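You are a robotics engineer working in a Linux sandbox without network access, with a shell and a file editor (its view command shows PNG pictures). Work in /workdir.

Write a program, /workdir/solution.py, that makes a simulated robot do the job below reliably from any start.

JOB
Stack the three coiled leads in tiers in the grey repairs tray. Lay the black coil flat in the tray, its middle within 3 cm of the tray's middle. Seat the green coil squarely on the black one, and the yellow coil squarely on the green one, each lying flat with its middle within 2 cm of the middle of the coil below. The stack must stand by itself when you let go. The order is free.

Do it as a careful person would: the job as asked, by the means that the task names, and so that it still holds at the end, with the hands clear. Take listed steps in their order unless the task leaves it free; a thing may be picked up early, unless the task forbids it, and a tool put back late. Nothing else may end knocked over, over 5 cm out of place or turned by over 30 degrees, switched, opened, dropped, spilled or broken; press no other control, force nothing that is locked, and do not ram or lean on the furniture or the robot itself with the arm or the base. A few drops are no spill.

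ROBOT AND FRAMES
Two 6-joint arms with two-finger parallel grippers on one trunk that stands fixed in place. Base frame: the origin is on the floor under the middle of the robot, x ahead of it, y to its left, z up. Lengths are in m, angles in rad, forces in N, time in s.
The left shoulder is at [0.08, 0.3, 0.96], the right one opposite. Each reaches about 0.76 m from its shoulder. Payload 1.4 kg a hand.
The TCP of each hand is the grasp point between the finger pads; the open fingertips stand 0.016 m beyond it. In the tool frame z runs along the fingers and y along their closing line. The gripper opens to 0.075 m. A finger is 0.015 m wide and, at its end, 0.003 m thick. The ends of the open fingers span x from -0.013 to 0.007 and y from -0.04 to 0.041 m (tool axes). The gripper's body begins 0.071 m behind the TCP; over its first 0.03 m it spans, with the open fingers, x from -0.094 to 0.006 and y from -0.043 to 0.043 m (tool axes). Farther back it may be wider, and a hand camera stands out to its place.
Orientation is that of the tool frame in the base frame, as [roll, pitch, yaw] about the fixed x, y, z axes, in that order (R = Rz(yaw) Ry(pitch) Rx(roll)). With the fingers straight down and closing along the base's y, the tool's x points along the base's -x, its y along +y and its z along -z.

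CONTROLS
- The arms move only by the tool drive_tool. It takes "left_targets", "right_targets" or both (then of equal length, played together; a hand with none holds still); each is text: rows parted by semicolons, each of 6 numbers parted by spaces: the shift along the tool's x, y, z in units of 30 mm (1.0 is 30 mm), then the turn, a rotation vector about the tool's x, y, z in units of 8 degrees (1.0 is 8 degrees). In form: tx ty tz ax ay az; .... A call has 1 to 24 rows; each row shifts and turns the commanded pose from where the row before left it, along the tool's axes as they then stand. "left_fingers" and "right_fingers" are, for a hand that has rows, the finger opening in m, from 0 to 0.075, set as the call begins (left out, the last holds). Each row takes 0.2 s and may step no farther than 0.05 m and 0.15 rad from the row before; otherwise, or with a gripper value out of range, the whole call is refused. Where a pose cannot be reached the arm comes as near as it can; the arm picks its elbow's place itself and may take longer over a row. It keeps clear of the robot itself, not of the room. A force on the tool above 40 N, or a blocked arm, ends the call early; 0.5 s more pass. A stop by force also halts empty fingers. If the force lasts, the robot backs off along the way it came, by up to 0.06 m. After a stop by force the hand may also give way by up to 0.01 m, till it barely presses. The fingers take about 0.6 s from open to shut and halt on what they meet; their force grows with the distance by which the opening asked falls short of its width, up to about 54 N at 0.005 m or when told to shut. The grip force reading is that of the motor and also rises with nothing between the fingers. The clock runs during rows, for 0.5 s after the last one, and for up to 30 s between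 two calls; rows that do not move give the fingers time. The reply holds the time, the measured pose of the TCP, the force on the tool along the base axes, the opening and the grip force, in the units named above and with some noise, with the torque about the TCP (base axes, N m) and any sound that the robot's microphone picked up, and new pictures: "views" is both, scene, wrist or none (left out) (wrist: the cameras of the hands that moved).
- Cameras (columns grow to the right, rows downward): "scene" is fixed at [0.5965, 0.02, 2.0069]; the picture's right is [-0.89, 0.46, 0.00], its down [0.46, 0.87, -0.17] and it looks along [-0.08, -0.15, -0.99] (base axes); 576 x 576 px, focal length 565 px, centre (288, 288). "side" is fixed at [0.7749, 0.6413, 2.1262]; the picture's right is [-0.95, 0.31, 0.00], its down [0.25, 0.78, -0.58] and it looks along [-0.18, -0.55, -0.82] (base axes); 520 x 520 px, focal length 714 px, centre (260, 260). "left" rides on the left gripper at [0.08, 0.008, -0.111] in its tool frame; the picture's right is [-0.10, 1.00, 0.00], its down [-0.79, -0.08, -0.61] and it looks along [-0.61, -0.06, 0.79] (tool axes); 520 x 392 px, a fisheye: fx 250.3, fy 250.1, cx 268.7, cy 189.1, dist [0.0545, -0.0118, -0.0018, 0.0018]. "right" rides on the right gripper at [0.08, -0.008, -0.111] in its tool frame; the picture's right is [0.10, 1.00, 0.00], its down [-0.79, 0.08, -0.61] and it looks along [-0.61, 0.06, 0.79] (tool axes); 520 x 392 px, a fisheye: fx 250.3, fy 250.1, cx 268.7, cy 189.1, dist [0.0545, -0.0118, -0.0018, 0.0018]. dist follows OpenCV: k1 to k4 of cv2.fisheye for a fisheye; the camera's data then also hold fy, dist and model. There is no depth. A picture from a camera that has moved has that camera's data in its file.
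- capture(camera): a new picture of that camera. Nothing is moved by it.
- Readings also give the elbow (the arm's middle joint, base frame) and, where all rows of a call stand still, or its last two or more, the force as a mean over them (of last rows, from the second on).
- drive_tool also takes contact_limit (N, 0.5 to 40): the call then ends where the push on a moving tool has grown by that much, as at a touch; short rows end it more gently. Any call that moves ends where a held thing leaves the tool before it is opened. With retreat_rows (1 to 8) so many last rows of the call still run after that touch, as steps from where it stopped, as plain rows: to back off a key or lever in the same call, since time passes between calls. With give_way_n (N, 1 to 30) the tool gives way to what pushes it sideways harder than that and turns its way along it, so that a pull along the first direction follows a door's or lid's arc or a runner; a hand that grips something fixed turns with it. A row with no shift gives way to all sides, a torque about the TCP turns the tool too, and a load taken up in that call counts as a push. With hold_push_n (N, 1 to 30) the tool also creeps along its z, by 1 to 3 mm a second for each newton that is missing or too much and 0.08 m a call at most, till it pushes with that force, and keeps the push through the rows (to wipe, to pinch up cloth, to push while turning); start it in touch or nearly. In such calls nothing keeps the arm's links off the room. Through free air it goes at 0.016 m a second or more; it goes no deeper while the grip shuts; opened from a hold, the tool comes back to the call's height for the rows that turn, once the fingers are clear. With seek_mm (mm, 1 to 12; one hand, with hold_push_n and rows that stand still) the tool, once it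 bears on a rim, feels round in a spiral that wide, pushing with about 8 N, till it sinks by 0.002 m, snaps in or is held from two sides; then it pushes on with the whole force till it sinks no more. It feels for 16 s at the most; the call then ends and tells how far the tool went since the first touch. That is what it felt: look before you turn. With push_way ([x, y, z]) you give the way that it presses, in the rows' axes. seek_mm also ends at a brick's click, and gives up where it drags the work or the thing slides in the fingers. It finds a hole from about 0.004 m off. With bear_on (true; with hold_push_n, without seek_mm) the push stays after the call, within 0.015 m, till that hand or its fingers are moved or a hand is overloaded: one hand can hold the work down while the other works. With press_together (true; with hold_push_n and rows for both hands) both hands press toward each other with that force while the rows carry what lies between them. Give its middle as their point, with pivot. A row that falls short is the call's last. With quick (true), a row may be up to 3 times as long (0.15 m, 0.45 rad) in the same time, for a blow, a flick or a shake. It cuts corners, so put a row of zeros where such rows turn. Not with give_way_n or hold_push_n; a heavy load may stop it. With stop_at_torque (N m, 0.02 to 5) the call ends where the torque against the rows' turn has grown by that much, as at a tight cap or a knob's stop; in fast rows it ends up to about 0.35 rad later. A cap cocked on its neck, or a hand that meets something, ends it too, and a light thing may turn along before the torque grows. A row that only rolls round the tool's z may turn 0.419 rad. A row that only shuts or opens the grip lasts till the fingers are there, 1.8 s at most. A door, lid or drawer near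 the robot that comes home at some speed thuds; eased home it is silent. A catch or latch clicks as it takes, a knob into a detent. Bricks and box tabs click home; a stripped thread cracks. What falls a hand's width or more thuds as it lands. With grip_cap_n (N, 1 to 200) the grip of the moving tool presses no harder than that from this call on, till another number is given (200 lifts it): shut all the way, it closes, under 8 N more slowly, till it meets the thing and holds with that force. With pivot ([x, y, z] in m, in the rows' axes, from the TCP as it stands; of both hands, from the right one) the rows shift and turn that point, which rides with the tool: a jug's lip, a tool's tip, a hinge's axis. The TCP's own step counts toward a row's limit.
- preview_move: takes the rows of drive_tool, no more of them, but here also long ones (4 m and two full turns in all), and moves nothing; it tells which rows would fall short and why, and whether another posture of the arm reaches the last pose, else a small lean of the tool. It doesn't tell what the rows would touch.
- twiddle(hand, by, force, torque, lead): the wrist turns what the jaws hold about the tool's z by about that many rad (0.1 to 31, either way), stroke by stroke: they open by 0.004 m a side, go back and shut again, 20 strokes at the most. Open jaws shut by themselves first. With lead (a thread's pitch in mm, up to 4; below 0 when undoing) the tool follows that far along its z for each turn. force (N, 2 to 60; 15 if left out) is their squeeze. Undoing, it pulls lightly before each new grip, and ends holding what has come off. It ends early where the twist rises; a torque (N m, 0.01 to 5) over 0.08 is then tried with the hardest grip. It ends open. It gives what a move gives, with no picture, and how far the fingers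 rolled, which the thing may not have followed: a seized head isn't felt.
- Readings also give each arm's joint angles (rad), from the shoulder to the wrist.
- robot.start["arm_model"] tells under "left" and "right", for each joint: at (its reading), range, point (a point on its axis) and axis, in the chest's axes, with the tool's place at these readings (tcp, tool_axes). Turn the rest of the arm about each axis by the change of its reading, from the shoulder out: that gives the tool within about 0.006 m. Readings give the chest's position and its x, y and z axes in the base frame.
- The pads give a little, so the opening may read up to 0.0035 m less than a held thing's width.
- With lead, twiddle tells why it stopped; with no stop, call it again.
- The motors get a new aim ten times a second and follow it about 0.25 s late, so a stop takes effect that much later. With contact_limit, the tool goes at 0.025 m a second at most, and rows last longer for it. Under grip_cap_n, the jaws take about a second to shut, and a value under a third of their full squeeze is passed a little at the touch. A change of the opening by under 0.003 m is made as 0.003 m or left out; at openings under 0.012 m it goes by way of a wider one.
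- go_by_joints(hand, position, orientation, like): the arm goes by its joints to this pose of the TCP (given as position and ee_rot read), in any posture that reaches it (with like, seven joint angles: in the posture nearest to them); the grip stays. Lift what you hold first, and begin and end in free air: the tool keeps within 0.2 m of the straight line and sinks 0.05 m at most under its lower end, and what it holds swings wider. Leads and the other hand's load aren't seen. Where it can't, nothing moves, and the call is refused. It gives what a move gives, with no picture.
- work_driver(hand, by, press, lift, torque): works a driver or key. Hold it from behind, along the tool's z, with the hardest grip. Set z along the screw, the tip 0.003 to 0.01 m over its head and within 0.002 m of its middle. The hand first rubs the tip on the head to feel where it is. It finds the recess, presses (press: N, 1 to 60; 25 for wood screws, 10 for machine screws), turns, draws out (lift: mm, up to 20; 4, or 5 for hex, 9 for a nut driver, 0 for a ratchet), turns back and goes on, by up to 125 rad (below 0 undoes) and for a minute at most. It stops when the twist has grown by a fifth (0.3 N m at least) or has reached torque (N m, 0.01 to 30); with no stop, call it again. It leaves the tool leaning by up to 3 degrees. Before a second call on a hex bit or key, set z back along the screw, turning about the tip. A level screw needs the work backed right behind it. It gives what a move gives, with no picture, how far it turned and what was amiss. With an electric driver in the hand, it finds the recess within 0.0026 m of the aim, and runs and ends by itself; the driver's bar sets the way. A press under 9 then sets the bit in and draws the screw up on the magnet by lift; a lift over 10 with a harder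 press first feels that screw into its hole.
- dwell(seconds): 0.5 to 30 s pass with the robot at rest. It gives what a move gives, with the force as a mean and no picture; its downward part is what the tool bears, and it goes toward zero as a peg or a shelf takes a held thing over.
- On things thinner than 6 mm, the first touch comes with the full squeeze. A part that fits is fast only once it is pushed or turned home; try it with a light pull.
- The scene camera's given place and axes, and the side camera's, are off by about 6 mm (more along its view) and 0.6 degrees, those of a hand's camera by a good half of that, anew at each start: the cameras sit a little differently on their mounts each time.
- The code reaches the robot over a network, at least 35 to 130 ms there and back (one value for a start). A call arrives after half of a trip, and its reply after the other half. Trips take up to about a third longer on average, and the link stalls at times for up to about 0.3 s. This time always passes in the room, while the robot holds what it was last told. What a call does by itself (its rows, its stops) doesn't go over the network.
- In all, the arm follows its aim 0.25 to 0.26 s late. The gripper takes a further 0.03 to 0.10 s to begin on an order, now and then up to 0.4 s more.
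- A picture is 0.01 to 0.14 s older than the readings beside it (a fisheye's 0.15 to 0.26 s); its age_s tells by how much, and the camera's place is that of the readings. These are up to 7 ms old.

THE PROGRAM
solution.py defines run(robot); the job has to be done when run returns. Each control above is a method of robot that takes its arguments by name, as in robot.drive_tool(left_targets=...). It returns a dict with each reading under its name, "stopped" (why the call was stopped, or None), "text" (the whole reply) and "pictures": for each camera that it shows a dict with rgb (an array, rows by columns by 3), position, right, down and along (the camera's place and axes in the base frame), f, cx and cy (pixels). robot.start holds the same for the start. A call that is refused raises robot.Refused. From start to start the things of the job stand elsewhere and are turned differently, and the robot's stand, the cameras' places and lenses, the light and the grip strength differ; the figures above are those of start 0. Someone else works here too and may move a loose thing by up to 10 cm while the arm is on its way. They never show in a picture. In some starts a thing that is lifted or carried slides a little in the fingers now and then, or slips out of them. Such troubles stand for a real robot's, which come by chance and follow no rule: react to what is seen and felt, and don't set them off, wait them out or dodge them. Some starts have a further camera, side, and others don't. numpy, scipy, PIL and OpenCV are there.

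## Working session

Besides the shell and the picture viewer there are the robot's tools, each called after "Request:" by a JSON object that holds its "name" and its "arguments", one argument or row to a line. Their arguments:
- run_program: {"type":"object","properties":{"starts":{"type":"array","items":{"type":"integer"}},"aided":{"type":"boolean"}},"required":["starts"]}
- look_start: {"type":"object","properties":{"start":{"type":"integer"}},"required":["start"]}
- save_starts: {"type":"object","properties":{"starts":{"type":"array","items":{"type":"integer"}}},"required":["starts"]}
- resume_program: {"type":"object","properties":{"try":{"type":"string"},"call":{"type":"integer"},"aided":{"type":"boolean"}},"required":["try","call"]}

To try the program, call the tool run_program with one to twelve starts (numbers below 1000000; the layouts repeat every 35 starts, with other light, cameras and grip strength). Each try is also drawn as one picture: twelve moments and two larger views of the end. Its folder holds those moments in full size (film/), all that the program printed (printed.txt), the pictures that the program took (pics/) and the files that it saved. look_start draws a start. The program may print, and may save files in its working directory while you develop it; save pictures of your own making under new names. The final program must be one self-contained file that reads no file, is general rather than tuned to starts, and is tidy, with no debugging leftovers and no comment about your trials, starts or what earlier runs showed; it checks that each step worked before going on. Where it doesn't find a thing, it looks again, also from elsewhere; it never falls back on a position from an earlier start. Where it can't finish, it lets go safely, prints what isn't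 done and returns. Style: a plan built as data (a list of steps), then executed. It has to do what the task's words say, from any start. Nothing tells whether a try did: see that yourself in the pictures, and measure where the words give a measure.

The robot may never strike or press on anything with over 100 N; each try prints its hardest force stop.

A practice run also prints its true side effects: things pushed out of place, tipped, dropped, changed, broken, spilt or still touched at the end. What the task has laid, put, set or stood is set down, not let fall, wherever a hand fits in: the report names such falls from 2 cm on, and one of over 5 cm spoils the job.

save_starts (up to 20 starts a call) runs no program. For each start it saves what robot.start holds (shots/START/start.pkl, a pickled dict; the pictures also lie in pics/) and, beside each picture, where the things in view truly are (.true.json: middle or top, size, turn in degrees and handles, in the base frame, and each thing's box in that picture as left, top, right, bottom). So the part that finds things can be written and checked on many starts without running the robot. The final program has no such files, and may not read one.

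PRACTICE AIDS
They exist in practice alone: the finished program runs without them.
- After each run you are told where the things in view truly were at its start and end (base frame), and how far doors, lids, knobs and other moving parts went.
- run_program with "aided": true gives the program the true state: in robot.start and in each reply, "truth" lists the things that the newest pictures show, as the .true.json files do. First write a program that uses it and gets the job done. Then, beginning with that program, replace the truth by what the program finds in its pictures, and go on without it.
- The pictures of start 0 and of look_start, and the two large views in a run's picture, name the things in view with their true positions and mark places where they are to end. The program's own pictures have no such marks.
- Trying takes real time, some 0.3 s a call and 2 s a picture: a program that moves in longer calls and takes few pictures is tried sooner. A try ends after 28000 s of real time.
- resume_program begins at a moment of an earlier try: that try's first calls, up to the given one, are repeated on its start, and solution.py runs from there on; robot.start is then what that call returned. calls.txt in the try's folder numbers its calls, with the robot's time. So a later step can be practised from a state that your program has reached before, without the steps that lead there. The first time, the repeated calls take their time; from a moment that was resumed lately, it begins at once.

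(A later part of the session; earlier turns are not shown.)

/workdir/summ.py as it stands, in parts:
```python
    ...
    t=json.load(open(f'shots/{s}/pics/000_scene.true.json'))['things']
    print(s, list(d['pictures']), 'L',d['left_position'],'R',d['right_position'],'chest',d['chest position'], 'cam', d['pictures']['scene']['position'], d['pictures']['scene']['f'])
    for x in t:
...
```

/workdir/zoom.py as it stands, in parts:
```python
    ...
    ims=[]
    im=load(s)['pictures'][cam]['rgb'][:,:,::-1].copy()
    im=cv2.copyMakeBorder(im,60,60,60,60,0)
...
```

View /workdir/v/z.png

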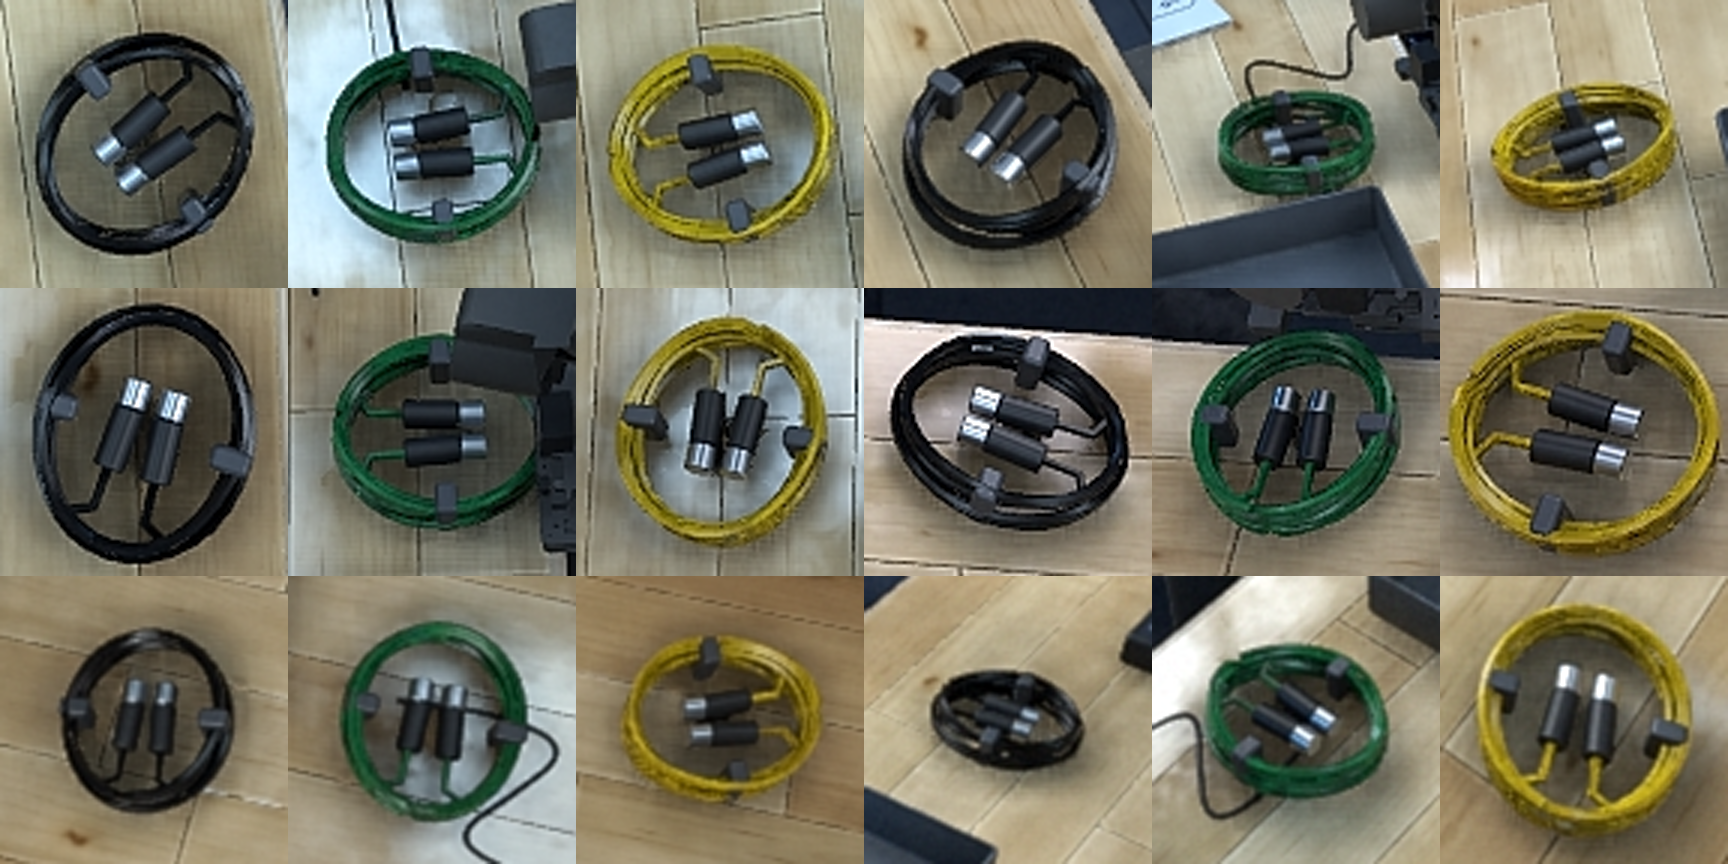

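```bash
cd /workdir; cat > kin0.py <<'E'
import pickle, numpy as np
from scipy.spatial.transform import Rotation as Rot
np.set_printoptions(precision=4,suppress=True,linewidth=160)
def load(s): return pickle.load(open(f'shots/{s}/start.pkl','rb'))
def fk(m,q):
    R=np.eye(3);p=np.zeros(3);pts=[];axs=[]
    for i in range(7):
        a=np.array(m['axis'][i]);c=np.array(m['point'][i])
        pts.append(R@c+p);axs.append(R@a)
        if np.linalg.norm(a)<.5: continue
        Ri=Rot.from_rotvec(a/np.linalg.norm(a)*(q[i]-m['at'][i])).as_matrix()
        p=R@(c-Ri@c)+p;R=R@Ri
    return R@np.array(m['tcp'])+p,R@np.array(m['tool_axes']).T,np.array(pts),np.array(axs)
if __name__=='__main__':
  for s in (0,6,9,22):
    d=load(s)
    for h in ('left','right'):
        m=d['arm_model'][h]
        p,R,pts,axs=fk(m,[0,0,0,np.pi/2,0,np.pi/2,0])
        print(s,h,p,R.round(3).tolist());print(np.hstack([pts,axs]))
E
python3 kin0.py | head -40
python3 - <<'E'
import json,pickle,numpy as np
for s in range(35):
    t=[]
    for c in ('scene','side','left','right'):
        t+=json.load(open(f'/workdir/shots/{s}/pics/000_{c}.true.json'))['things']
    tr=[x for x in t if 'tray' in x['name'] and 'top' in x][0]
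    mov=any('tray' in x['name'] and 'centre' in x for x in t)
    cs=[x['centre'] for x in t if x['name']=='coiled lead'][:3]
    L=np.array([.08,.3]);R=np.array([.08,-.3]);n=np.linalg.norm
    print(s,tr['top'][:2],tr['yaw'],mov,'trayL %.3f trayR %.3f | blackL %.3f greenR %.3f yellowR %.3f'%(n(tr['top'][:2]-L),n(tr['top'][:2]-R),n(cs[0][:2]-L),n(cs[1][:2]-R),n(cs[2][:2]-R)))
E
```

```text
0 left [0.5653 0.3    0.28  ] [[-0.0, 0.0, 1.0], [-0.0, 1.0, -0.0], [-1.0, -0.0, 0.0]]
[[ 0.06    0.3    -0.0409  0.      0.     -1.    ]
 [ 0.08    0.3     0.      0.0001  1.      0.    ]
 [ 0.08    0.3     0.      0.      0.      0.    ]
 [ 0.08    0.3     0.264   0.0001  1.     -0.    ]
 [ 0.325   0.3     0.324   0.0001  1.      0.    ]
 [ 0.399   0.2999  0.3635 -0.      0.      1.    ]
 [ 0.4343  0.3     0.324  -1.0001  0.0001 -0.    ]]
0 right [ 0.5653 -0.3     0.2799] [[-0.0, -0.0, 1.0], [-0.0, 1.0, 0.0], [-1.0, -0.0, -0.0]]
[[ 0.06   -0.3    -0.0409  0.      0.      1.    ]
 [ 0.08   -0.3     0.     -0.0001  1.      0.    ]
 [ 0.08   -0.3     0.      0.      0.      0.    ]
 [ 0.08   -0.3     0.264  -0.0001  1.      0.    ]
 [ 0.325  -0.3     0.324  -0.0001  1.      0.    ]
 [ 0.399  -0.3     0.3635 -0.0001 -0.     -1.    ]
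 [ 0.4343 -0.2999  0.324   1.      0.0001 -0.0001]]
6 left [0.5654 0.3    0.28  ] [[0.0, -0.0, 1.0], [0.0, 1.0, 0.0], [-1.0, -0.0, 0.0]]
[[ 0.06    0.3    -0.0409  0.      0.     -1.    ]
 [ 0.08    0.3     0.      0.      1.      0.    ]
 [ 0.08    0.3     0.      0.      0.      0.    ]
 [ 0.08    0.2999  0.264   0.      1.     -0.    ]
 [ 0.325   0.2999  0.324   0.      1.     -0.    ]
 [ 0.3991  0.3     0.3635 -0.      0.      1.    ]
 [ 0.4343  0.3     0.3241 -1.     -0.     -0.    ]]
6 right [ 0.5653 -0.3     0.28  ] [[-0.0, 0.0, 1.0], [-0.0, 1.0, -0.0], [-1.0, -0.0, -0.0]]
[[ 0.06   -0.3    -0.0409  0.      0.      1.    ]
 [ 0.08   -0.3    -0.     -0.      1.      0.    ]
 [ 0.08   -0.3    -0.      0.      0.      0.    ]
 [ 0.08   -0.3     0.264  -0.      1.     -0.    ]
 [ 0.325  -0.3     0.324  -0.      1.     -0.    ]
 [ 0.3989 -0.3     0.3635 -0.      0.0001 -1.    ]
 [ 0.4343 -0.3     0.324   1.     -0.     -0.0001]]
9 left [0.5653 0.3    0.28  ] [[-0.0, -0.0, 1.0], [0.0, 1.0, 0.0], [-1.0, 0.0, 0.0]]
[[ 0.06    0.3    -0.0409  0.      0.     -1.    ]
 [ 0.08    0.3    -0.     -0.      1.      0.    ]
 [ 0.08    0.3    -0.      0.      0.      0.    ]
 [ 0.08    0.3     0.264  -0.      1.      0.    ]
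 [ 0.325   0.3     0.324  -0.      1.      0.    ]
 [ 0.399   0.3001  0.3634  0.0001  0.      1.    ]
 [ 0.4343  0.3001  0.324  -1.     -0.0001 -0.    ]]
0 [0.533, -0.1] -90.0 True trayL 0.604 trayR 0.495 | blackL 0.503 greenR 0.411 yellowR 0.694
1 [0.57, -0.055] -90.0 True trayL 0.605 trayR 0.548 | blackL 0.387 greenR 0.430 yellowR 0.693
2 [0.481, -0.15] -90.0 True trayL 0.603 trayR 0.428 | blackL 0.421 greenR 0.376 yellowR 0.616
3 [0.57, 0.022] -90.0 True trayL 0.563 trayR 0.586 | blackL 0.526 greenR 0.443 yellowR 0.729
4 [0.62, 0.022] -90.0 True trayL 0.607 trayR 0.629 | blackL 0.591 greenR 0.437 yellowR 0.711
5 [0.57, -0.041] -90.0 True trayL 0.597 trayR 0.554 | blackL 0.432 greenR 0.425 yellowR 0.717
6 [0.52, -0.04] -90.0 True trayL 0.556 trayR 0.511 | blackL 0.397 greenR 0.378 yellowR 0.671
7 [0.52, -0.017] -90.0 True trayL 0.542 trayR 0.523 | blackL 0.434 greenR 0.406 yellowR 0.672
8 [0.673, -0.1] -90.0 False trayL 0.715 trayR 0.626 | blackL 0.614 greenR 0.517 yellowR 0.720
9 [0.588, 0.0] -90.0 False trayL 0.590 trayR 0.590 | blackL 0.481 greenR 0.373 yellowR 0.724
10 [0.52, 0.091] -90.0 False trayL 0.487 trayR 0.589 | blackL 0.436 greenR 0.379 yellowR 0.697
11 [0.52, -0.095] -90.0 False trayL 0.591 trayR 0.485 | blackL 0.331 greenR 0.379 yellowR 0.720
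12 [0.57, 0.001] -90.0 True trayL 0.574 trayR 0.575 | blackL 0.409 greenR 0.395 yellowR 0.707
13 [0.52, -0.122] -90.0 False trayL 0.610 trayR 0.475 | blackL 0.457 greenR 0.387 yellowR 0.712
14 [0.508, -0.05] -90.0 True trayL 0.553 trayR 0.496 | blackL 0.426 greenR 0.367 yellowR 0.613
15 [0.57, -0.005] -90.0 True trayL 0.577 trayR 0.572 | blackL 0.489 greenR 0.375 yellowR 0.606
16 [0.494, -0.1] -90.0 True trayL 0.576 trayR 0.460 | blackL 0.386 greenR 0.369 yellowR 0.676
17 [0.697, 0.0] -90.0 False trayL 0.686 trayR 0.686 | blackL 0.501 greenR 0.420 yellowR 0.723
18 [0.675, 0.05] -90.0 False trayL 0.645 trayR 0.690 | blackL 0.494 greenR 0.580 yellowR 0.753
19 [0.629, -0.05] -90.0 False trayL 0.651 trayR 0.603 | blackL 0.492 greenR 0.403 yellowR 0.736
20 [0.57, -0.084] -90.0 True trayL 0.623 trayR 0.535 | blackL 0.383 greenR 0.406 yellowR 0.700
21 [0.57, 0.03] -90.0 True trayL 0.559 trayR 0.591 | blackL 0.464 greenR 0.370 yellowR 0.696
22 [0.57, 0.092] -90.0 False trayL 0.532 trayR 0.628 | blackL 0.510 greenR 0.507 yellowR 0.713
23 [0.57, 0.178] -90.0 False trayL 0.505 trayR 0.685 | blackL 0.443 greenR 0.488 yellowR 0.696
24 [0.57, 0.154] -90.0 True trayL 0.511 trayR 0.668 | blackL 0.531 greenR 0.463 yellowR 0.696
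25 [0.52, -0.148] -90.0 False trayL 0.628 trayR 0.466 | blackL 0.458 greenR 0.395 yellowR 0.615
26 [0.52, -0.199] -90.0 False trayL 0.665 trayR 0.451 | blackL 0.383 greenR 0.408 yellowR 0.638
27 [0.642, 0.0] -90.0 False trayL 0.637 trayR 0.637 | blackL 0.606 greenR 0.528 yellowR 0.738
28 [0.52, 0.142] -90.0 True trayL 0.468 trayR 0.624 | blackL 0.515 greenR 0.369 yellowR 0.603
29 [0.558, 0.0] -90.0 True trayL 0.564 trayR 0.564 | blackL 0.551 greenR 0.301 yellowR 0.602
30 [0.52, -0.127] -90.0 False trayL 0.613 trayR 0.473 | blackL 0.421 greenR 0.382 yellowR 0.717
31 [0.57, 0.033] -90.0 False trayL 0.558 trayR 0.592 | blackL 0.388 greenR 0.507 yellowR 0.711
32 [0.533, -0.05] -90.0 True trayL 0.572 trayR 0.517 | blackL 0.490 greenR 0.421 yellowR 0.674
33 [0.578, 0.0] -90.0 True trayL 0.581 trayR 0.581 | blackL 0.492 greenR 0.309 yellowR 0.686
34 [0.52, -0.061] -90.0 False trayL 0.569 trayR 0.501 | blackL 0.420 greenR 0.380 yellowR 0.720
```

```bash
cd /workdir; cat > zoom2.py <<'E'
import pickle, numpy as np, cv2,sys,json
def load(s): return pickle.load(open(f'shots/{s}/start.pkl','rb'))
def proj(c,p):
    d=np.array(p)-c['position'];z=d@c['along'];return np.array([c['cx']+c['f']*(d@c['right'])/z,c['cy']+c['f']*(d@c['down'])/z])
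cands=[]
for s in range(40):
    d=load(s)
    for cam in ('scene','side'):
        c=d['pictures'][cam]
        for h in ('left','right'):
            p=np.array(d[h+'_position'])+[-.01,0,.1]
            uv=proj(c,p);v=p-c['position'];v/=np.linalg.norm(v)
            W=c['rgb'].shape[0]
            if 70<uv[0]<W-70 and 70<uv[1]<W-70: cands.append((abs(v[1]),s,cam,h,uv))
cands.sort(key=lambda x:-x[0])
ims=[]
for _,s,cam,h,uv in cands[:6]:
    d=load(s);c=d['pictures'][cam]
    im=(255*(c['rgb'][:,:,::-1]/255.)**.55).astype(np.uint8)
    u,v=uv.astype(int)
    z=cv2.resize(im[v-70:v+70,u-70:u+70],None,fx=4,fy=4,interpolation=cv2.INTER_CUBIC)
    for p,col in ((d[h+'_position'],(0,0,255)),(d['pictures'][h]['position'],(0,255,0))):
        q=(proj(c,p)-[u-70,v-70])*4
        cv2.circle(z,tuple(q.astype(int)),4,col,1)
    cv2.putText(z,f'{s} {cam} {h}',(5,20),0,.7,(0,0,255),2)
    ims.append(z)
cv2.imwrite('v/z.png',np.vstack([np.hstack(ims[:3]),np.hstack(ims[3:])]))
E
python3 zoom2.py
```

```text
(no output)
```

View /workdir/v/z.png

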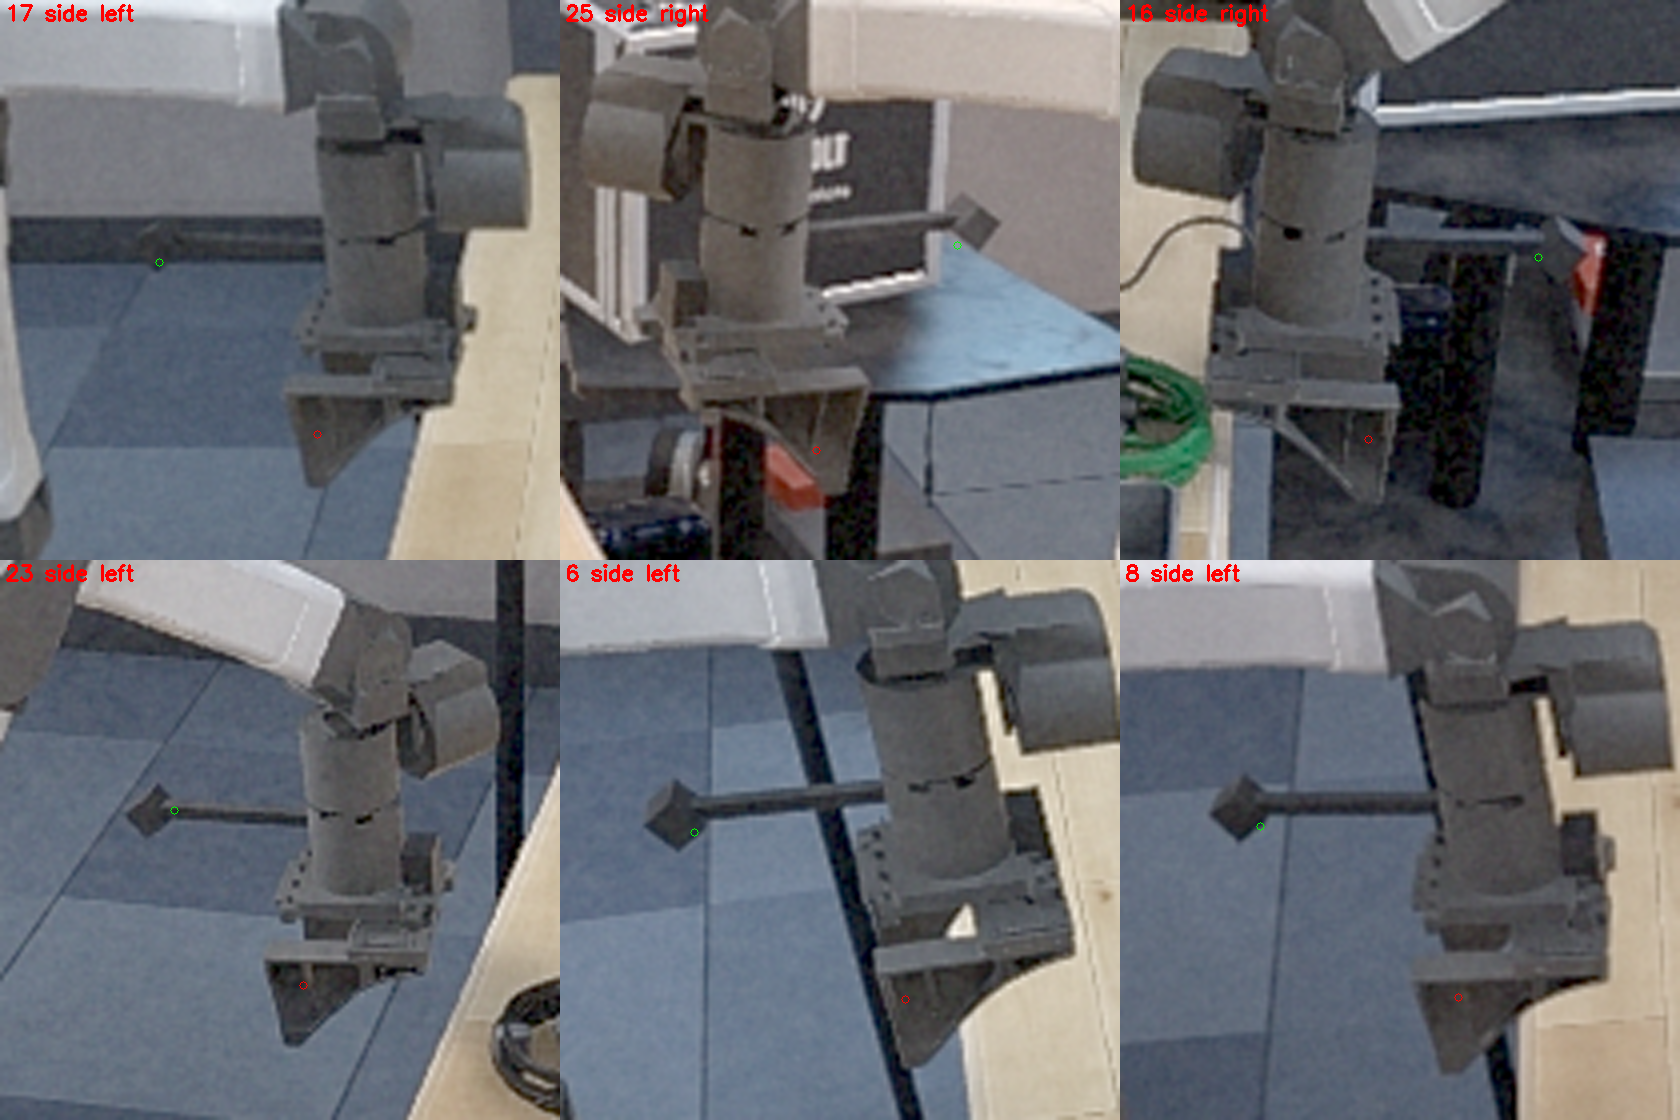

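```bash
cd /workdir; cat > kin.py <<'E'
import numpy as np
from scipy.spatial.transform import Rotation as Rot
np.set_printoptions(precision=4,suppress=True,linewidth=160)
R0=np.array([[0,0,1.],[0,1,0],[-1,0,0]])
L1=.264;L2=np.hypot(.245,.06);A2=np.arctan2(.06,.245)
def Rz(a): c,s=np.cos(a),np.sin(a);return np.array([[c,-s,0],[s,c,0],[0,0,1]])
def Ry(a): c,s=np.cos(a),np.sin(a);return np.array([[c,0,s],[0,1,0],[-s,0,c]])
def Rx(a): c,s=np.cos(a),np.sin(a);return np.array([[1,0,0],[0,c,-s],[0,s,c]])
def ik(p,R,y0):
    W=p-R@np.array([.044,0,.1663])-np.array([.06,y0,.96])
    psi=np.arctan2(W[1],W[0]);r=np.hypot(W[0],W[1])-.02
    M=Rz(-psi)@R@R0.T
    a=np.arcsin(np.clip(M[1,0],-1,1));th=np.arctan2(-M[2,0],M[0,0]);b=np.arctan2(-M[1,2],M[1,1])
    x=r-.074*np.cos(th);z=W[2]+.074*np.sin(th);d=np.hypot(x,z)
    c=np.clip((d*d-L1*L1-L2*L2)/(2*L1*L2),-1,1);e=np.arccos(c)
    q2=np.arctan2(x,z)-np.arctan2(L2*np.sin(e),L1+L2*np.cos(e));q3=e+A2
    q4=th-q2-(q3-np.pi/2)
    return np.array([psi,q2,q3,q4,a,b]),d
def tool(yaw,phi,beta=0):
    # yaw 0: closing along y, camera toward -x; phi tilts fingers away from camera side
    return Rz(yaw)@Rx(beta)@Ry(-phi)@np.diag([-1.,1,-1])
CAM=np.array([.088,0,-.121])
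if __name__=='__main__':
  print(ik(np.array([.3072,.3013,.8847]),tool(0,0),.3))
  for zt in (.918,):
   for beta in (0,10,20,30):
    print('beta',beta)
    for yaw in range(0,181,15):
        best=[]
        for lim in (.012,):
          b=(0,)
          for phi in range(-80,81,5):
            for sb in (1,-1):
              R=tool(np.radians(yaw),np.radians(phi),sb*np.radians(beta))
              if zt+(R@CAM)[2]-.017<.9+lim: continue
              if min(zt+(R@np.array([x,y,z]))[2] for x in(-.094,.006) for y in(-.043,.043) for z in(-.071,-.1))<.9+.035: continue
              n=Rz(np.radians(yaw))[:,1]
              if n[0]>0:n=-n
              for D in np.arange(.8,.3,-.005):
                p=np.array([.08+D,0,zt])+.06*n
                q,d=ik(p,R,0)
                if d<.508 and abs(q[3])<1.5 and abs(q[4])<1.45 and abs(q[5])<2.0:
                    if D>b[0]: b=(round(D,3),phi,sb*beta,q.round(2))
                    break
          best.append(b)
        print('  yaw',yaw,best)
E
python3 kin.py
```

```text
(array([0.0045, 0.1446, 2.0578, 0.9391, 0.    , 0.0045]), np.float64(0.3174523805693537))
beta 0
  yaw 0 [(np.float64(0.615), 45, 0, array([ 0.11,  1.05,  0.65,  0.66, -0.08,  0.08]))]
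  yaw 15 [(np.float64(0.63), 45, 0, array([ 0.06,  1.06,  0.64,  0.67,  0.14, -0.14]))]
  yaw 30 [(np.float64(0.63), 45, 0, array([ 0.02,  1.02,  0.69,  0.71,  0.35, -0.37]))]
  yaw 45 [(np.float64(0.62), 45, 0, array([-0.03,  1.02,  0.68,  0.85,  0.54, -0.65]))]
  yaw 60 [(np.float64(0.595), 45, 0, array([-0.09,  1.  ,  0.67,  1.06,  0.7 , -0.99]))]
  yaw 75 [(np.float64(0.555), 40, 0, array([-0.11,  1.01,  0.61,  1.39,  0.69, -1.37]))]
  yaw 90 [(np.float64(0.515), -15, 0, array([ 0.18,  0.96,  0.74,  1.49, -0.26, -1.39]))]
  yaw 105 [(np.float64(0.56), -25, 0, array([ 0.18,  1.05,  0.63,  1.42, -0.43, -1.66]))]
  yaw 120 [(np.float64(0.585), -25, 0, array([ 0.13,  0.97,  0.79,  1.21, -0.4 , -2.  ]))]
  yaw 135 [(0,)]
  yaw 150 [(0,)]
  yaw 165 [(0,)]
  yaw 180 [(0,)]
beta 10
  yaw 0 [(np.float64(0.62), 45, 10, array([0.06, 1.07, 0.63, 0.65, 0.08, 0.17]))]
  yaw 15 [(np.float64(0.635), 45, -10, array([ 0.11,  1.04,  0.67,  0.62, -0.01, -0.23]))]
  yaw 30 [(np.float64(0.65), 45, -10, array([ 0.06,  1.06,  0.64,  0.67,  0.21, -0.45]))]
  yaw 45 [(np.float64(0.65), 45, -10, array([-0.  ,  1.06,  0.62,  0.76,  0.43, -0.7 ]))]
  yaw 60 [(np.float64(0.63), 45, -10, array([-0.06,  1.01,  0.69,  0.89,  0.62, -1.  ]))]
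  yaw 75 [(np.float64(0.6), 45, -10, array([-0.12,  1.03,  0.62,  1.18,  0.75, -1.38]))]
  yaw 90 [(np.float64(0.565), -10, -10, array([ 0.14,  1.01,  0.62,  1.36, -0.2 , -1.43]))]
  yaw 105 [(np.float64(0.595), -20, -10, array([ 0.14,  1.04,  0.63,  1.26, -0.33, -1.69]))]
  yaw 120 [(np.float64(0.55), -20, 10, array([ 0.14,  1.03,  0.63,  1.5 , -0.39, -1.98]))]
  yaw 135 [(0,)]
  yaw 150 [(0,)]
  yaw 165 [(0,)]
  yaw 180 [(0,)]
beta 20
  yaw 0 [(np.float64(0.625), 45, 20, array([0.02, 1.09, 0.63, 0.61, 0.23, 0.26]))]
  yaw 15 [(np.float64(0.645), 45, -20, array([ 0.15,  1.09,  0.63,  0.6 , -0.16, -0.33]))]
  yaw 30 [(np.float64(0.665), 45, -20, array([ 0.09,  1.06,  0.68,  0.56,  0.07, -0.54]))]
  yaw 45 [(np.float64(0.675), 45, -20, array([ 0.03,  1.07,  0.65,  0.62,  0.31, -0.77]))]
  yaw 60 [(np.float64(0.665), 45, -20, array([-0.04,  1.04,  0.68,  0.73,  0.54, -1.03]))]
  yaw 75 [(np.float64(0.64), 45, -20, array([-0.1 ,  1.05,  0.64,  0.97,  0.72, -1.37]))]
  yaw 90 [(np.float64(0.615), 5, -20, array([ 0.06,  1.02,  0.6 ,  1.17,  0.07, -1.52]))]
  yaw 105 [(np.float64(0.635), -20, -20, array([ 0.13,  1.06,  0.63,  1.06, -0.3 , -1.7 ]))]
  yaw 120 [(np.float64(0.55), -20, -20, array([ 0.07,  0.53,  1.57,  0.58, -0.17, -2.  ]))]
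  yaw 135 [(0,)]
  yaw 150 [(0,)]
  yaw 165 [(0,)]
  yaw 180 [(0,)]
beta 30
  yaw 0 [(np.float64(0.63), 45, 30, array([-0.03,  1.11,  0.63,  0.55,  0.38,  0.37]))]
  yaw 15 [(np.float64(0.65), 45, -30, array([ 0.19,  1.08,  0.68,  0.5 , -0.31, -0.44]))]
  yaw 30 [(np.float64(0.685), 45, -30, array([ 0.13,  1.12,  0.62,  0.49, -0.05, -0.64]))]
  yaw 45 [(np.float64(0.7), 45, -30, array([ 0.06,  1.1 ,  0.66,  0.49,  0.21, -0.85]))]
  yaw 60 [(np.float64(0.7), 45, -30, array([-0.01,  1.1 ,  0.65,  0.58,  0.46, -1.08]))]
  yaw 75 [(np.float64(0.68), 40, -30, array([-0.06,  1.09,  0.61,  0.8 ,  0.59, -1.36]))]
  yaw 90 [(np.float64(0.66), 5, -30, array([ 0.05,  1.05,  0.6 ,  0.96,  0.06, -1.52]))]
  yaw 105 [(np.float64(0.67), -10, -30, array([ 0.06,  1.06,  0.65,  0.89, -0.07, -1.74]))]
  yaw 120 [(np.float64(0.35), -10, 30, array([ 0.2 ,  0.5 ,  1.6 ,  1.49, -0.33, -1.86]))]
  yaw 135 [(0,)]
  yaw 150 [(0,)]
  yaw 165 [(0,)]
  yaw 180 [(0,)]
```

```bash
cd /workdir; cat > explib.py <<'E'
import numpy as np, pickle, time
from scipy.spatial.transform import Rotation as Rot
np.set_printoptions(precision=4,suppress=True,linewidth=170)
R0=np.array([[0,0,1.],[0,1,0],[-1,0,0]])
L1=.264;L2=np.hypot(.245,.06);A2=np.arctan2(.06,.245)
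def Rz(a): c,s=np.cos(a),np.sin(a);return np.array([[c,-s,0],[s,c,0],[0,0,1]])
def Ry(a): c,s=np.cos(a),np.sin(a);return np.array([[c,0,s],[0,1,0],[-s,0,c]])
def Rx(a): c,s=np.cos(a),np.sin(a);return np.array([[1,0,0],[0,c,-s],[0,s,c]])
rad=np.radians
def tool(yaw,phi,beta=0):
    return Rz(yaw)@Rx(beta)@Ry(-phi)@np.diag([-1.,1,-1])
def eul(R): return np.degrees(Rot.from_matrix(R).as_rotvec())
class Bot:
    def __init__(s,robot):
        s.r=robot;s.last=robot.start;s.cmd={h:s.pose(h) for h in('left','right')};s.log=[];s.truth=robot.start.get('truth')
    def pose(s,h):
        return np.array(s.last[h+'_position']),Rot.from_euler('xyz',s.last[h+'_ee_rot']).as_matrix()
    def note(s,rep,tag):
        s.last={**s.last,**rep}
        if rep.get('truth'): s.truth=rep['truth']
        s.log.append((tag,rep))
    def move(s,h,p,R,step=.04,turn=.12,fingers=None,still=0,tag='',**kw):
        p0,Ra=s.cmd[h];p=np.array(p,float)
        rv=Rot.from_matrix(Ra.T@R).as_rotvec()
        n=max(1,int(np.ceil(max(np.linalg.norm(p-p0)/step,np.linalg.norm(rv)/turn))))
        rows=[]
        for i in range(n):
            Ri=Ra@Rot.from_rotvec(rv*i/n).as_matrix()
            rows.append(np.r_[Ri.T@(p-p0)/n/.03,rv/n/rad(8)])
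        rows+=[np.zeros(6)]*still
        for k in range(0,len(rows),24):
            a={h+'_targets':'; '.join(' '.join('%.5f'%v for v in r) for r in rows[k:k+24])}
            if fingers is not None: a[h+'_fingers']=fingers
            rep=s.r.drive_tool(**a,**kw);s.note(rep,tag)
            if rep['stopped']: break
        s.cmd[h]=(p,R)
        pm,Rm=s.pose(h)
        print(f"{tag:12s} t={rep['clock']:.1f} {h} pos",pm,'err mm',((pm-p)*1e3).round(1),'deg',eul(Rm@R.T).round(1),'F',rep[h+'_force'],'w',rep[h+'_grip_width'],rep[h+'_grip_force'],rep['stopped'] or '')
        if rep['stopped']: s.cmd[h]=(pm,Rm);print(rep['text'])
        return rep
    def servo(s,h,p,R,n=2,**kw):
        p=np.array(p,float)
        for i in range(n):
            pm,Rm=s.pose(h);pc,Rc=s.cmd[h]
            rep=s.move(h,pc+p-pm,R@Rm.T@Rc,**kw)
        pm,Rm=s.pose(h);print('   servo err',((pm-p)*1e3).round(1),eul(Rm@R.T).round(1))
        return rep
    def grip(s,h,w,still=4,**kw):
        return s.move(h,*s.cmd[h],fingers=w,still=still,**kw)
    def cap(s,*cams,tag=''):
        for c in cams:
            rep=s.r.capture(camera=c);s.note(rep,tag+':'+c)
        return rep
    def coils(s):
        return [t for t in s.truth if t['name']=='coiled lead']
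    def show(s,tag=''):
        s.cap('scene',tag=tag)
        print('   TRUTH',tag,[(t['centre'],t.get('yaw'),t.get('tilt'),t.get('foot_top_z')) for t in s.coils()])
    def save(s): pickle.dump(s.log,open('log.pkl','wb'))
E
cat > e1.py <<'E'
def run(robot):
    b=Bot(robot)
    try:
        print(type(robot.start['truth']),[m for m in dir(robot) if not m.startswith('_')])
        for h in('left','right'):
            p,R=b.cmd[h];b.move(h,[p[0],p[1],1.08],R,tag='up')
        b.show()
        c=b.coils()[0];C=np.array(c['centre'])
        h='left'
        b.move(h,[C[0]-.05,C[1],1.06],tool(0,rad(0)),tag='look0')
        b.cap(h,'scene','side',tag='look0');print(b.last['text'],list(b.last))
        b.move(h,[C[0]-.0,C[1]+.0,1.0],tool(0,rad(0)),tag='look1')
        b.cap(h,tag='look1')
        yaw=rad(-40);R=tool(yaw,rad(40));n=Rz(yaw)[:,1]
        G=C+.06*n;G[2]=.921
        b.move(h,G+[0,0,.06],R,fingers=.04,tag='hover')
        b.grip(h,.04,tag='still')
        b.servo(h,G+[0,0,.06],R,n=3,tag='servo')
        b.cap(h,'scene','side',tag='hover')
        b.servo(h,G+[0,0,.03],R,n=1,step=.015,tag='down1')
        b.cap(h,tag='down1')
        b.servo(h,G,R,n=2,step=.01,tag='down')
        b.cap(h,'side',tag='down');b.show('down')
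        b.grip(h,0,tag='shut');b.cap(h,tag='shut');b.show('shut')
        b.servo(h,G+[0,0,.06],R,n=2,step=.015,tag='lift')
        b.cap(h,'side',tag='lift');b.show('lift')
        r=robot.dwell(seconds=3);print(r['text']);b.show('dwell')
        b.servo(h,G+[0,0,-.01],R,n=1,step=.01,contact_limit=5,tag='place')
        b.show('placed')
        b.grip(h,.04,tag='open');b.show('open')
        b.servo(h,G+[0,0,.08],R,n=1,step=.02,tag='away');b.show('away')
    finally: b.save()
E
cat explib.py e1.py > solution.py
```

```text
(no output)
```

Request:
{"name": "run_program", "arguments": {
  "starts": [0],
  "aided": true
}}

```text
start 0: the program ran to its end; ended at 29 s after 40 calls; force stops 0; side effects: none; picture: runs/003_start0/film.png
truly, at the start (base frame, m): coiled lead middle [0.558, 0.142, 0.915], turned -176.0 degrees; repairs tray top [0.533, -0.1, 0.904], turned -90.0 degrees; coiled lead middle [0.491, -0.32, 0.915], turned -101.0 degrees; coiled lead middle [0.772, -0.352, 0.915], turned 140.0 degrees; offcut of cable middle [0.438, -0.553, 0.883]; repairs tray middle [0.533, -0.1, 0.925], turned -90.0 degrees; channel four level knob middle [0.616, 0.419, 0.944], turned to 110.0 degrees (shut 0.0, open 270.0); channel three level knob middle [0.616, 0.469, 0.944], turned to 160.0 degrees (shut 0.0, open 270.0); channel four bass knob middle [0.659, 0.419, 0.944], turned to 70.0 degrees (shut 0.0, open 270.0); channel two level knob middle [0.616, 0.519, 0.944], turned to 135.0 degrees (shut 0.0, open 270.0); channel three bass knob middle [0.659, 0.469, 0.944], turned to 110.0 degrees (shut 0.0, open 270.0); channel one level knob middle [0.616, 0.569, 0.944], turned to 70.0 degrees (shut 0.0, open 270.0); channel four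 treble knob middle [0.702, 0.419, 0.944], turned to 135.0 degrees (shut 0.0, open 270.0); small mixer middle [0.678, 0.494, 0.917], turned -90.0 degrees; channel two bass knob middle [0.659, 0.519, 0.944], turned to 160.0 degrees (shut 0.0, open 270.0); case lid middle [0.182, -0.667, 1.06], turned to 0.0 degrees (shut 0.0, open 88.0)
truly, at the end (base frame, m): coiled lead middle [0.567, 0.148, 0.915], turned -172.0 degrees; repairs tray top [0.533, -0.1, 0.904], turned -90.0 degrees; coiled lead middle [0.491, -0.32, 0.915], turned -101.0 degrees; coiled lead middle [0.772, -0.352, 0.915], turned 140.0 degrees; channel four level knob middle [0.616, 0.419, 0.944], turned to 110.0 degrees (shut 0.0, open 270.0); channel four bass knob middle [0.659, 0.419, 0.944], turned to 70.0 degrees (shut 0.0, open 270.0); channel four treble knob middle [0.702, 0.419, 0.944], turned to 135.0 degrees (shut 0.0, open 270.0); channel four input middle [0.753, 0.419, 0.929], slid to -0.0 (shut 0.0, open 0.0); channel three level knob middle [0.616, 0.469, 0.944], turned to 160.0 degrees (shut 0.0, open 270.0); channel three bass knob middle [0.659, 0.469, 0.944], turned to 110.0 degrees (shut 0.0, open 270.0); channel three treble knob middle [0.702, 0.469, 0.944], turned to 70.0 degrees (shut 0.0, open 270.0); repairs tray middle [0.533, -0.1, 0.925], turned -90.0 degrees; offcut of cable middle [0.438, -0.553, 0.883]; small mixer middle [0.678, 0.494, 0.917], turned -90.0 degrees; channel three input middle [0.753, 0.469, 0.929], slid to -0.0 (shut 0.0, open 0.0); channel two level knob middle [0.616, 0.519, 0.944], turned to 135.0 degrees (shut 0.0, open 270.0)
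truly, parts that move: channel four level knob turns from 0 (shut) to 270 (open) degrees: 110 at the start, 110 to 110 on the way, 110 at the end; channel three level knob turns from 0 (shut) to 270 (open) degrees: 160 at the start, 160 to 160 on the way, 160 at the end; channel four bass knob turns from 0 (shut) to 270 (open) degrees: 70 at the start, 70 to 70 on the way, 70 at the end; channel two level knob turns from 0 (shut) to 270 (open) degrees: 135 at the start, 135 to 135 on the way, 135 at the end; channel three bass knob turns from 0 (shut) to 270 (open) degrees: 110 at the start, 110 to 110 on the way, 110 at the end; channel one level knob turns from 0 (shut) to 270 (open) degrees: 70 at the start, 70 to 70 on the way, 70 at the end; channel four treble knob turns from 0 (shut) to 270 (open) degrees: 135 at the start, 135 to 135 on the way, 135 at the end; channel two bass knob turns from 0 (shut) to 270 (open) degrees: 160 at the start, 160 to 160 on the way, 160 at the end
p_width: 0.075
right_grip_force: 0.1
right_joint angles: [0.003, 0.079, 0.0, 1.529, 1.529, 1.578, -0.003]
right_elbow: [0.0999, -0.3001, 1.2229]
chest position: [-0.0001, -0.0001, 0.96]
chest axes: [[1.0, 0.0, 0.0], [0.0, 1.0, 0.0], [0.0, 0.0, 1.0]]
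   TRUTH dwell [([0.568, 0.143, 0.972], -169.0, 1, [0.955, 0.988]), ([0.491, -0.32, 0.915], -101.0, 0, [0.9, 0.931]), ([0.772, -0.352, 0.915], 140.0, 0, [0.9, 0.931])]
place        t=26.2 left pos [0.5937 0.1921 0.9751] err mm [-168.6  135.7   30.3] deg [3.5 1.6 0.8] F [-4.4, 0.2, -3.1] w 0.0195 53.7 stopped in row 1 (left hand): the force on the tool changed by as much as was asked; the commanded pose now lies on the row's line, as far along as the tool got
clock: 26.2
left_position: [0.5937, 0.1921, 0.9751]
left_ee_rot: [3.131, 0.663, 2.445]
left_force: [-4.4, 0.2, -3.1]
left_ft_torque: [0.06, -0.07, 0.0]
left_grip_width: 0.0195
left_grip_force: 53.7
left_joint angles: [0.136, 0.723, 0.0, 0.941, 0.888, 1.246, -0.457]
left_elbow: [0.2531, 0.2741, 1.1581]
right_position: [0.3047, -0.3002, 1.0336]
right_ee_rot: [-3.135, 0.005, -3.133]
right_force: [-0.4, 0.0, 0.0]
right_ft_torque: [0.02, -0.01, 0.04]
right_grip_width: 0.075
right_grip_force: 0.0
right_joint angles: [0.005, 0.077, 0.0, 1.531, 1.529, 1.578, -0.003]
right_elbow: [0.0999, -0.3001, 1.2229]
left joints allow a turn about the tool's z of: [1.571, -2.618]
chest position: [-0.0001, -0.0001, 0.96]
chest axes: [[1.0, 0.0, 0.0], [0.0, 1.0, 0.0], [0.0, 0.0, 1.0]]
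stopped in row 1 (left hand): the force on the tool changed by as much as was asked; the commanded pose now lies on the row's line, as far along as the tool got
   servo err [-2.9  4.1 64.1] [1.7 1.2 0.5]
   TRUTH placed [([0.564, 0.146, 0.965], -169.0, 2, [0.946, 0.984]), ([0.491, -0.32, 0.915], -101.0, 0, [0.9, 0.931]), ([0.772, -0.352, 0.915], 140.0, 0, [0.9, 0.931])]
open         t=28.1 left pos [0.5937 0.1916 0.9754] err mm [ 0.  -0.5  0.3] deg [-0.1  0.1  0.2] F [-3.8, 0.8, -1.4] w 0.0397 0.0 
   TRUTH open [([0.567, 0.148, 0.915], -172.0, 0, [0.9, 0.931]), ([0.491, -0.32, 0.915], -101.0, 0, [0.9, 0.931]), ([0.772, -0.352, 0.915], 140.0, 0, [0.9, 0.931])]
away         t=29.2 left pos [0.6017 0.1867 1.0147] err mm [ 5.1 -1.8 14. ] deg [-0.6 -2.3 -0.1] F [-10.9, 1.1, -4.1] w 0.0397 0.1 
   servo err [ 5.1 -1.3 13.7] [-0.5 -2.4 -0.3]
   TRUTH away [([0.567, 0.148, 0.915], -172.0, 0, [0.9, 0.931]), ([0.491, -0.32, 0.915], -101.0, 0, [0.9, 0.931]), ([0.772, -0.352, 0.915], 140.0, 0, [0.9, 0.931])]
```

```bash
cd /workdir; ls runs/003_start0 runs/003_start0/pics; grep -v '^left_\|^right_\|^chest\|^clock' runs/003_start0/printed.txt | cut -c1-330 | head -50; head -20 runs/003_start0/calls.txt | cut -c1-200
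```

```text
runs/003_start0:
calls.txt
film
film.png
log.pkl
pics
printed.txt
solution.py

runs/003_start0/pics:
000_left.json
000_left.png
000_right.json
000_right.png
000_scene.json
000_scene.png
000_side.json
000_side.png
003_scene.json
003_scene.png
005_left.json
005_left.png
006_scene.json
006_scene.png
007_side.json
007_side.png
009_left.json
009_left.png
016_left.json
016_left.png
017_scene.json
017_scene.png
018_side.json
018_side.png
020_left.json
020_left.png
023_left.json
023_left.png
024_side.json
024_side.png
025_scene.json
025_scene.png
027_left.json
027_left.png
028_scene.json
028_scene.png
031_left.json
031_left.png
032_side.json
032_side.png
033_scene.json
033_scene.png
035_scene.json
035_scene.png
037_scene.json
037_scene.png
039_scene.json
039_scene.png
041_scene.json
041_scene.png
<class 'list'> ['Refused', 'start']
up           t=1.4 left pos [0.3089 0.3007 1.0341] err mm [  1.7  -0.6 -45.9] deg [-0.  -0.1  0.1] F [-5.1, 1.7, -4.1] w 0.075 0.0 
up           t=2.8 right pos [ 0.3035 -0.3003  1.0326] err mm [ -2.3  -0.5 -47.4] deg [0. 0. 0.] F [-5.2, 1.3, -3.6] w 0.075 0.1 
   TRUTH  [([0.558, 0.142, 0.915], -176.0, 0, [0.9, 0.931]), ([0.491, -0.32, 0.915], -101.0, 0, [0.9, 0.931]), ([0.772, -0.352, 0.915], 140.0, 0, [0.9, 0.931])]
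look0        t=4.0 left pos [0.3462 0.2713 1.0299] err mm [-161.8  129.3  -30.1] deg [ 0.2 -1.2  0. ] F [-1.7, 0.8, -0.1] w 0.075 0.1 
taken ['stopped', 'text', 'clock', 'left_position', 'left_ee_rot', 'left_force', 'left_ft_torque', 'left_grip_width', 'left_grip_force', 'left_joint angles', 'left_elbow', 'right_position', 'right_ee_rot', 'right_force', 'right_ft_torque', 'right_grip_width', 'right_grip_force', 'right_joint angles', 'right_elbow', 'chest positi
look1        t=5.3 left pos [0.3946 0.2688 0.9707] err mm [-163.4  126.8  -29.3] deg [ 0.3 -0.6 -0.1] F [-2.1, -0.5, 0.4] w 0.075 0.0 
hover        t=7.8 left pos [0.4349 0.3161 0.9495] err mm [-161.7  128.1  -31.5] deg [ 0.5 -0.2  0.1] F [0.1, -1.4, 1.0] w 0.04 0.0 
still        t=9.4 left pos [0.4348 0.3161 0.9495] err mm [-161.8  128.1  -31.5] deg [ 0.5 -0.2  0.1] F [2.5, 0.3, 1.3] w 0.04 0.0 
servo        t=11.2 left pos [0.5959 0.1892 0.9891] err mm [-162.4  129.4  -23.4] deg [ 0.3 -1.6  0. ] F [-11.3, 2.1, -3.6] w 0.04 0.1 
servo        t=12.0 left pos [0.5972 0.1883 0.9802] err mm [-161.8  129.7  -24.2] deg [ 0.3 -1.4 -0.1] F [-1.2, -0.2, -0.7] w 0.04 0.0 
servo        t=12.8 left pos [0.5972 0.1876 0.9802] err mm [-161.2  129.3  -25. ] deg [ 0.3 -1.3 -0.2] F [-0.9, 0.5, -0.2] w 0.04 0.1 
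   servo err [ 0.6 -0.4 -0.8] [-0.   0.1 -0.1]
down1        t=14.2 left pos [0.595  0.1882 0.9413] err mm [-162.7  129.6  -34.7] deg [ 0.5  0.4 -0.4] F [8.5, -0.1, 1.3] w 0.04 0.0 
   servo err [-1.6  0.2 -9.7] [ 0.2  1.8 -0.2]
down         t=15.5 left pos [0.5973 0.1875 0.9255] err mm [-162.   129.1  -30.2] deg [ 0.3 -0.2 -0.2] F [9.5, 0.1, 2.0] w 0.04 0.0 
down         t=16.3 left pos [0.5972 0.1877 0.925 ] err mm [-161.4  128.9  -26.2] deg [ 0.1 -1.   0.1] F [6.5, 0.4, 1.3] w 0.04 0.0 
   servo err [ 0.6 -0.3  4. ] [-0.3 -0.7  0.2]
   TRUTH down [([0.558, 0.142, 0.915], -176.0, 0, [0.9, 0.931]), ([0.491, -0.32, 0.915], -101.0, 0, [0.9, 0.931]), ([0.772, -0.352, 0.915], 140.0, 0, [0.9, 0.931])]
shut         t=18.6 left pos [0.596  0.1868 0.9246] err mm [-162.6  128.   -26.6] deg [-0.  -0.6 -0.1] F [-3.2, 0.3, 0.0] w 0.0195 53.8 
   TRUTH shut [([0.566, 0.14, 0.915], -169.0, 0, [0.9, 0.931]), ([0.491, -0.32, 0.915], -101.0, 0, [0.9, 0.931]), ([0.772, -0.352, 0.915], 140.0, 0, [0.9, 0.931])]
lift         t=20.3 left pos [0.5924 0.1906 0.9727] err mm [-166.7  130.6  -34.9] deg [1.1 0.4 0.1] F [-9.3, 0.5, -4.9] w 0.0195 54.0 
lift         t=21.1 left pos [0.5976 0.1889 0.9821] err mm [-165.7  131.5  -33.8] deg [1.8 0.4 0.3] F [-10.7, 1.1, -6.6] w 0.0195 53.6 
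   servo err [1.  0.9 1.1] [0.8 0.  0.1]
   TRUTH lift [([0.568, 0.143, 0.972], -169.0, 1, [0.955, 0.988]), ([0.491, -0.32, 0.915], -101.0, 0, [0.9, 0.931]), ([0.772, -0.352, 0.915], 140.0, 0, [0.9, 0.931])]
   TRUTH dwell [([0.568, 0.143, 0.972], -169.0, 1, [0.955, 0.988]), ([0.491, -0.32, 0.915], -101.0, 0, [0.9, 0.931]), ([0.772, -0.352, 0.915], 140.0, 0, [0.9, 0.931])]
place        t=26.2 left pos [0.5937 0.1921 0.9751] err mm [-168.6  135.7   30.3] deg [3.5 1.6 0.8] F [-4.4, 0.2, -3.1] w 0.0195 53.7 stopped in row 1 (left hand): the force on the tool changed by as much as was asked; the commanded pose now lies on the row's line, as far along as the tool got
left joints allow a turn about the tool's z of: [1.571, -2.618]
stopped in row 1 (left hand): the force on the tool changed by as much as was asked; the commanded pose now lies on the row's line, as far along as the tool got
   servo err [-2.9  4.1 64.1] [1.7 1.2 0.5]
   TRUTH placed [([0.564, 0.146, 0.965], -169.0, 2, [0.946, 0.984]), ([0.491, -0.32, 0.915], -101.0, 0, [0.9, 0.931]), ([0.772, -0.352, 0.915], 140.0, 0, [0.9, 0.931])]
open         t=28.1 left pos [0.5937 0.1916 0.9754] err mm [ 0.  -0.5  0.3] deg [-0.1  0.1  0.2] F [-3.8, 0.8, -1.4] w 0.0397 0.0 
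   TRUTH open [([0.567, 0.148, 0.915], -172.0, 0, [0.9, 0.931]), ([0.491, -0.32, 0.915], -101.0, 0, [0.9, 0.931]), ([0.772, -0.352, 0.915], 140.0, 0, [0.9, 0.931])]
away         t=29.2 left pos [0.6017 0.1867 1.0147] err mm [ 5.1 -1.8 14. ] deg [-0.6 -2.3 -0.1] F [-10.9, 1.1, -4.1] w 0.0397 0.1 
   servo err [ 5.1 -1.3 13.7] [-0.5 -2.4 -0.3]
   TRUTH away [([0.567, 0.148, 0.915], -172.0, 0, [0.9, 0.931]), ([0.491, -0.32, 0.915], -101.0, 0, [0.9, 0.931]), ([0.772, -0.352, 0.915], 140.0, 0, [0.9, 0.931])]
1 1.4 s drive_tool
2 2.8 s drive_tool
3 2.9 s capture
4 4.0 s drive_tool
5 4.1 s capture
6 4.2 s capture
7 4.3 s capture
8 5.3 s drive_tool
9 5.4 s capture
10 7.8 s drive_tool
11 9.4 s drive_tool
12 11.2 s drive_tool
13 12.0 s drive_tool
14 12.8 s drive_tool
15 12.9 s capture
16 13.1 s capture
17 13.2 s capture
18 14.2 s drive_tool
19 14.3 s capture
20 15.5 s drive_tool
```

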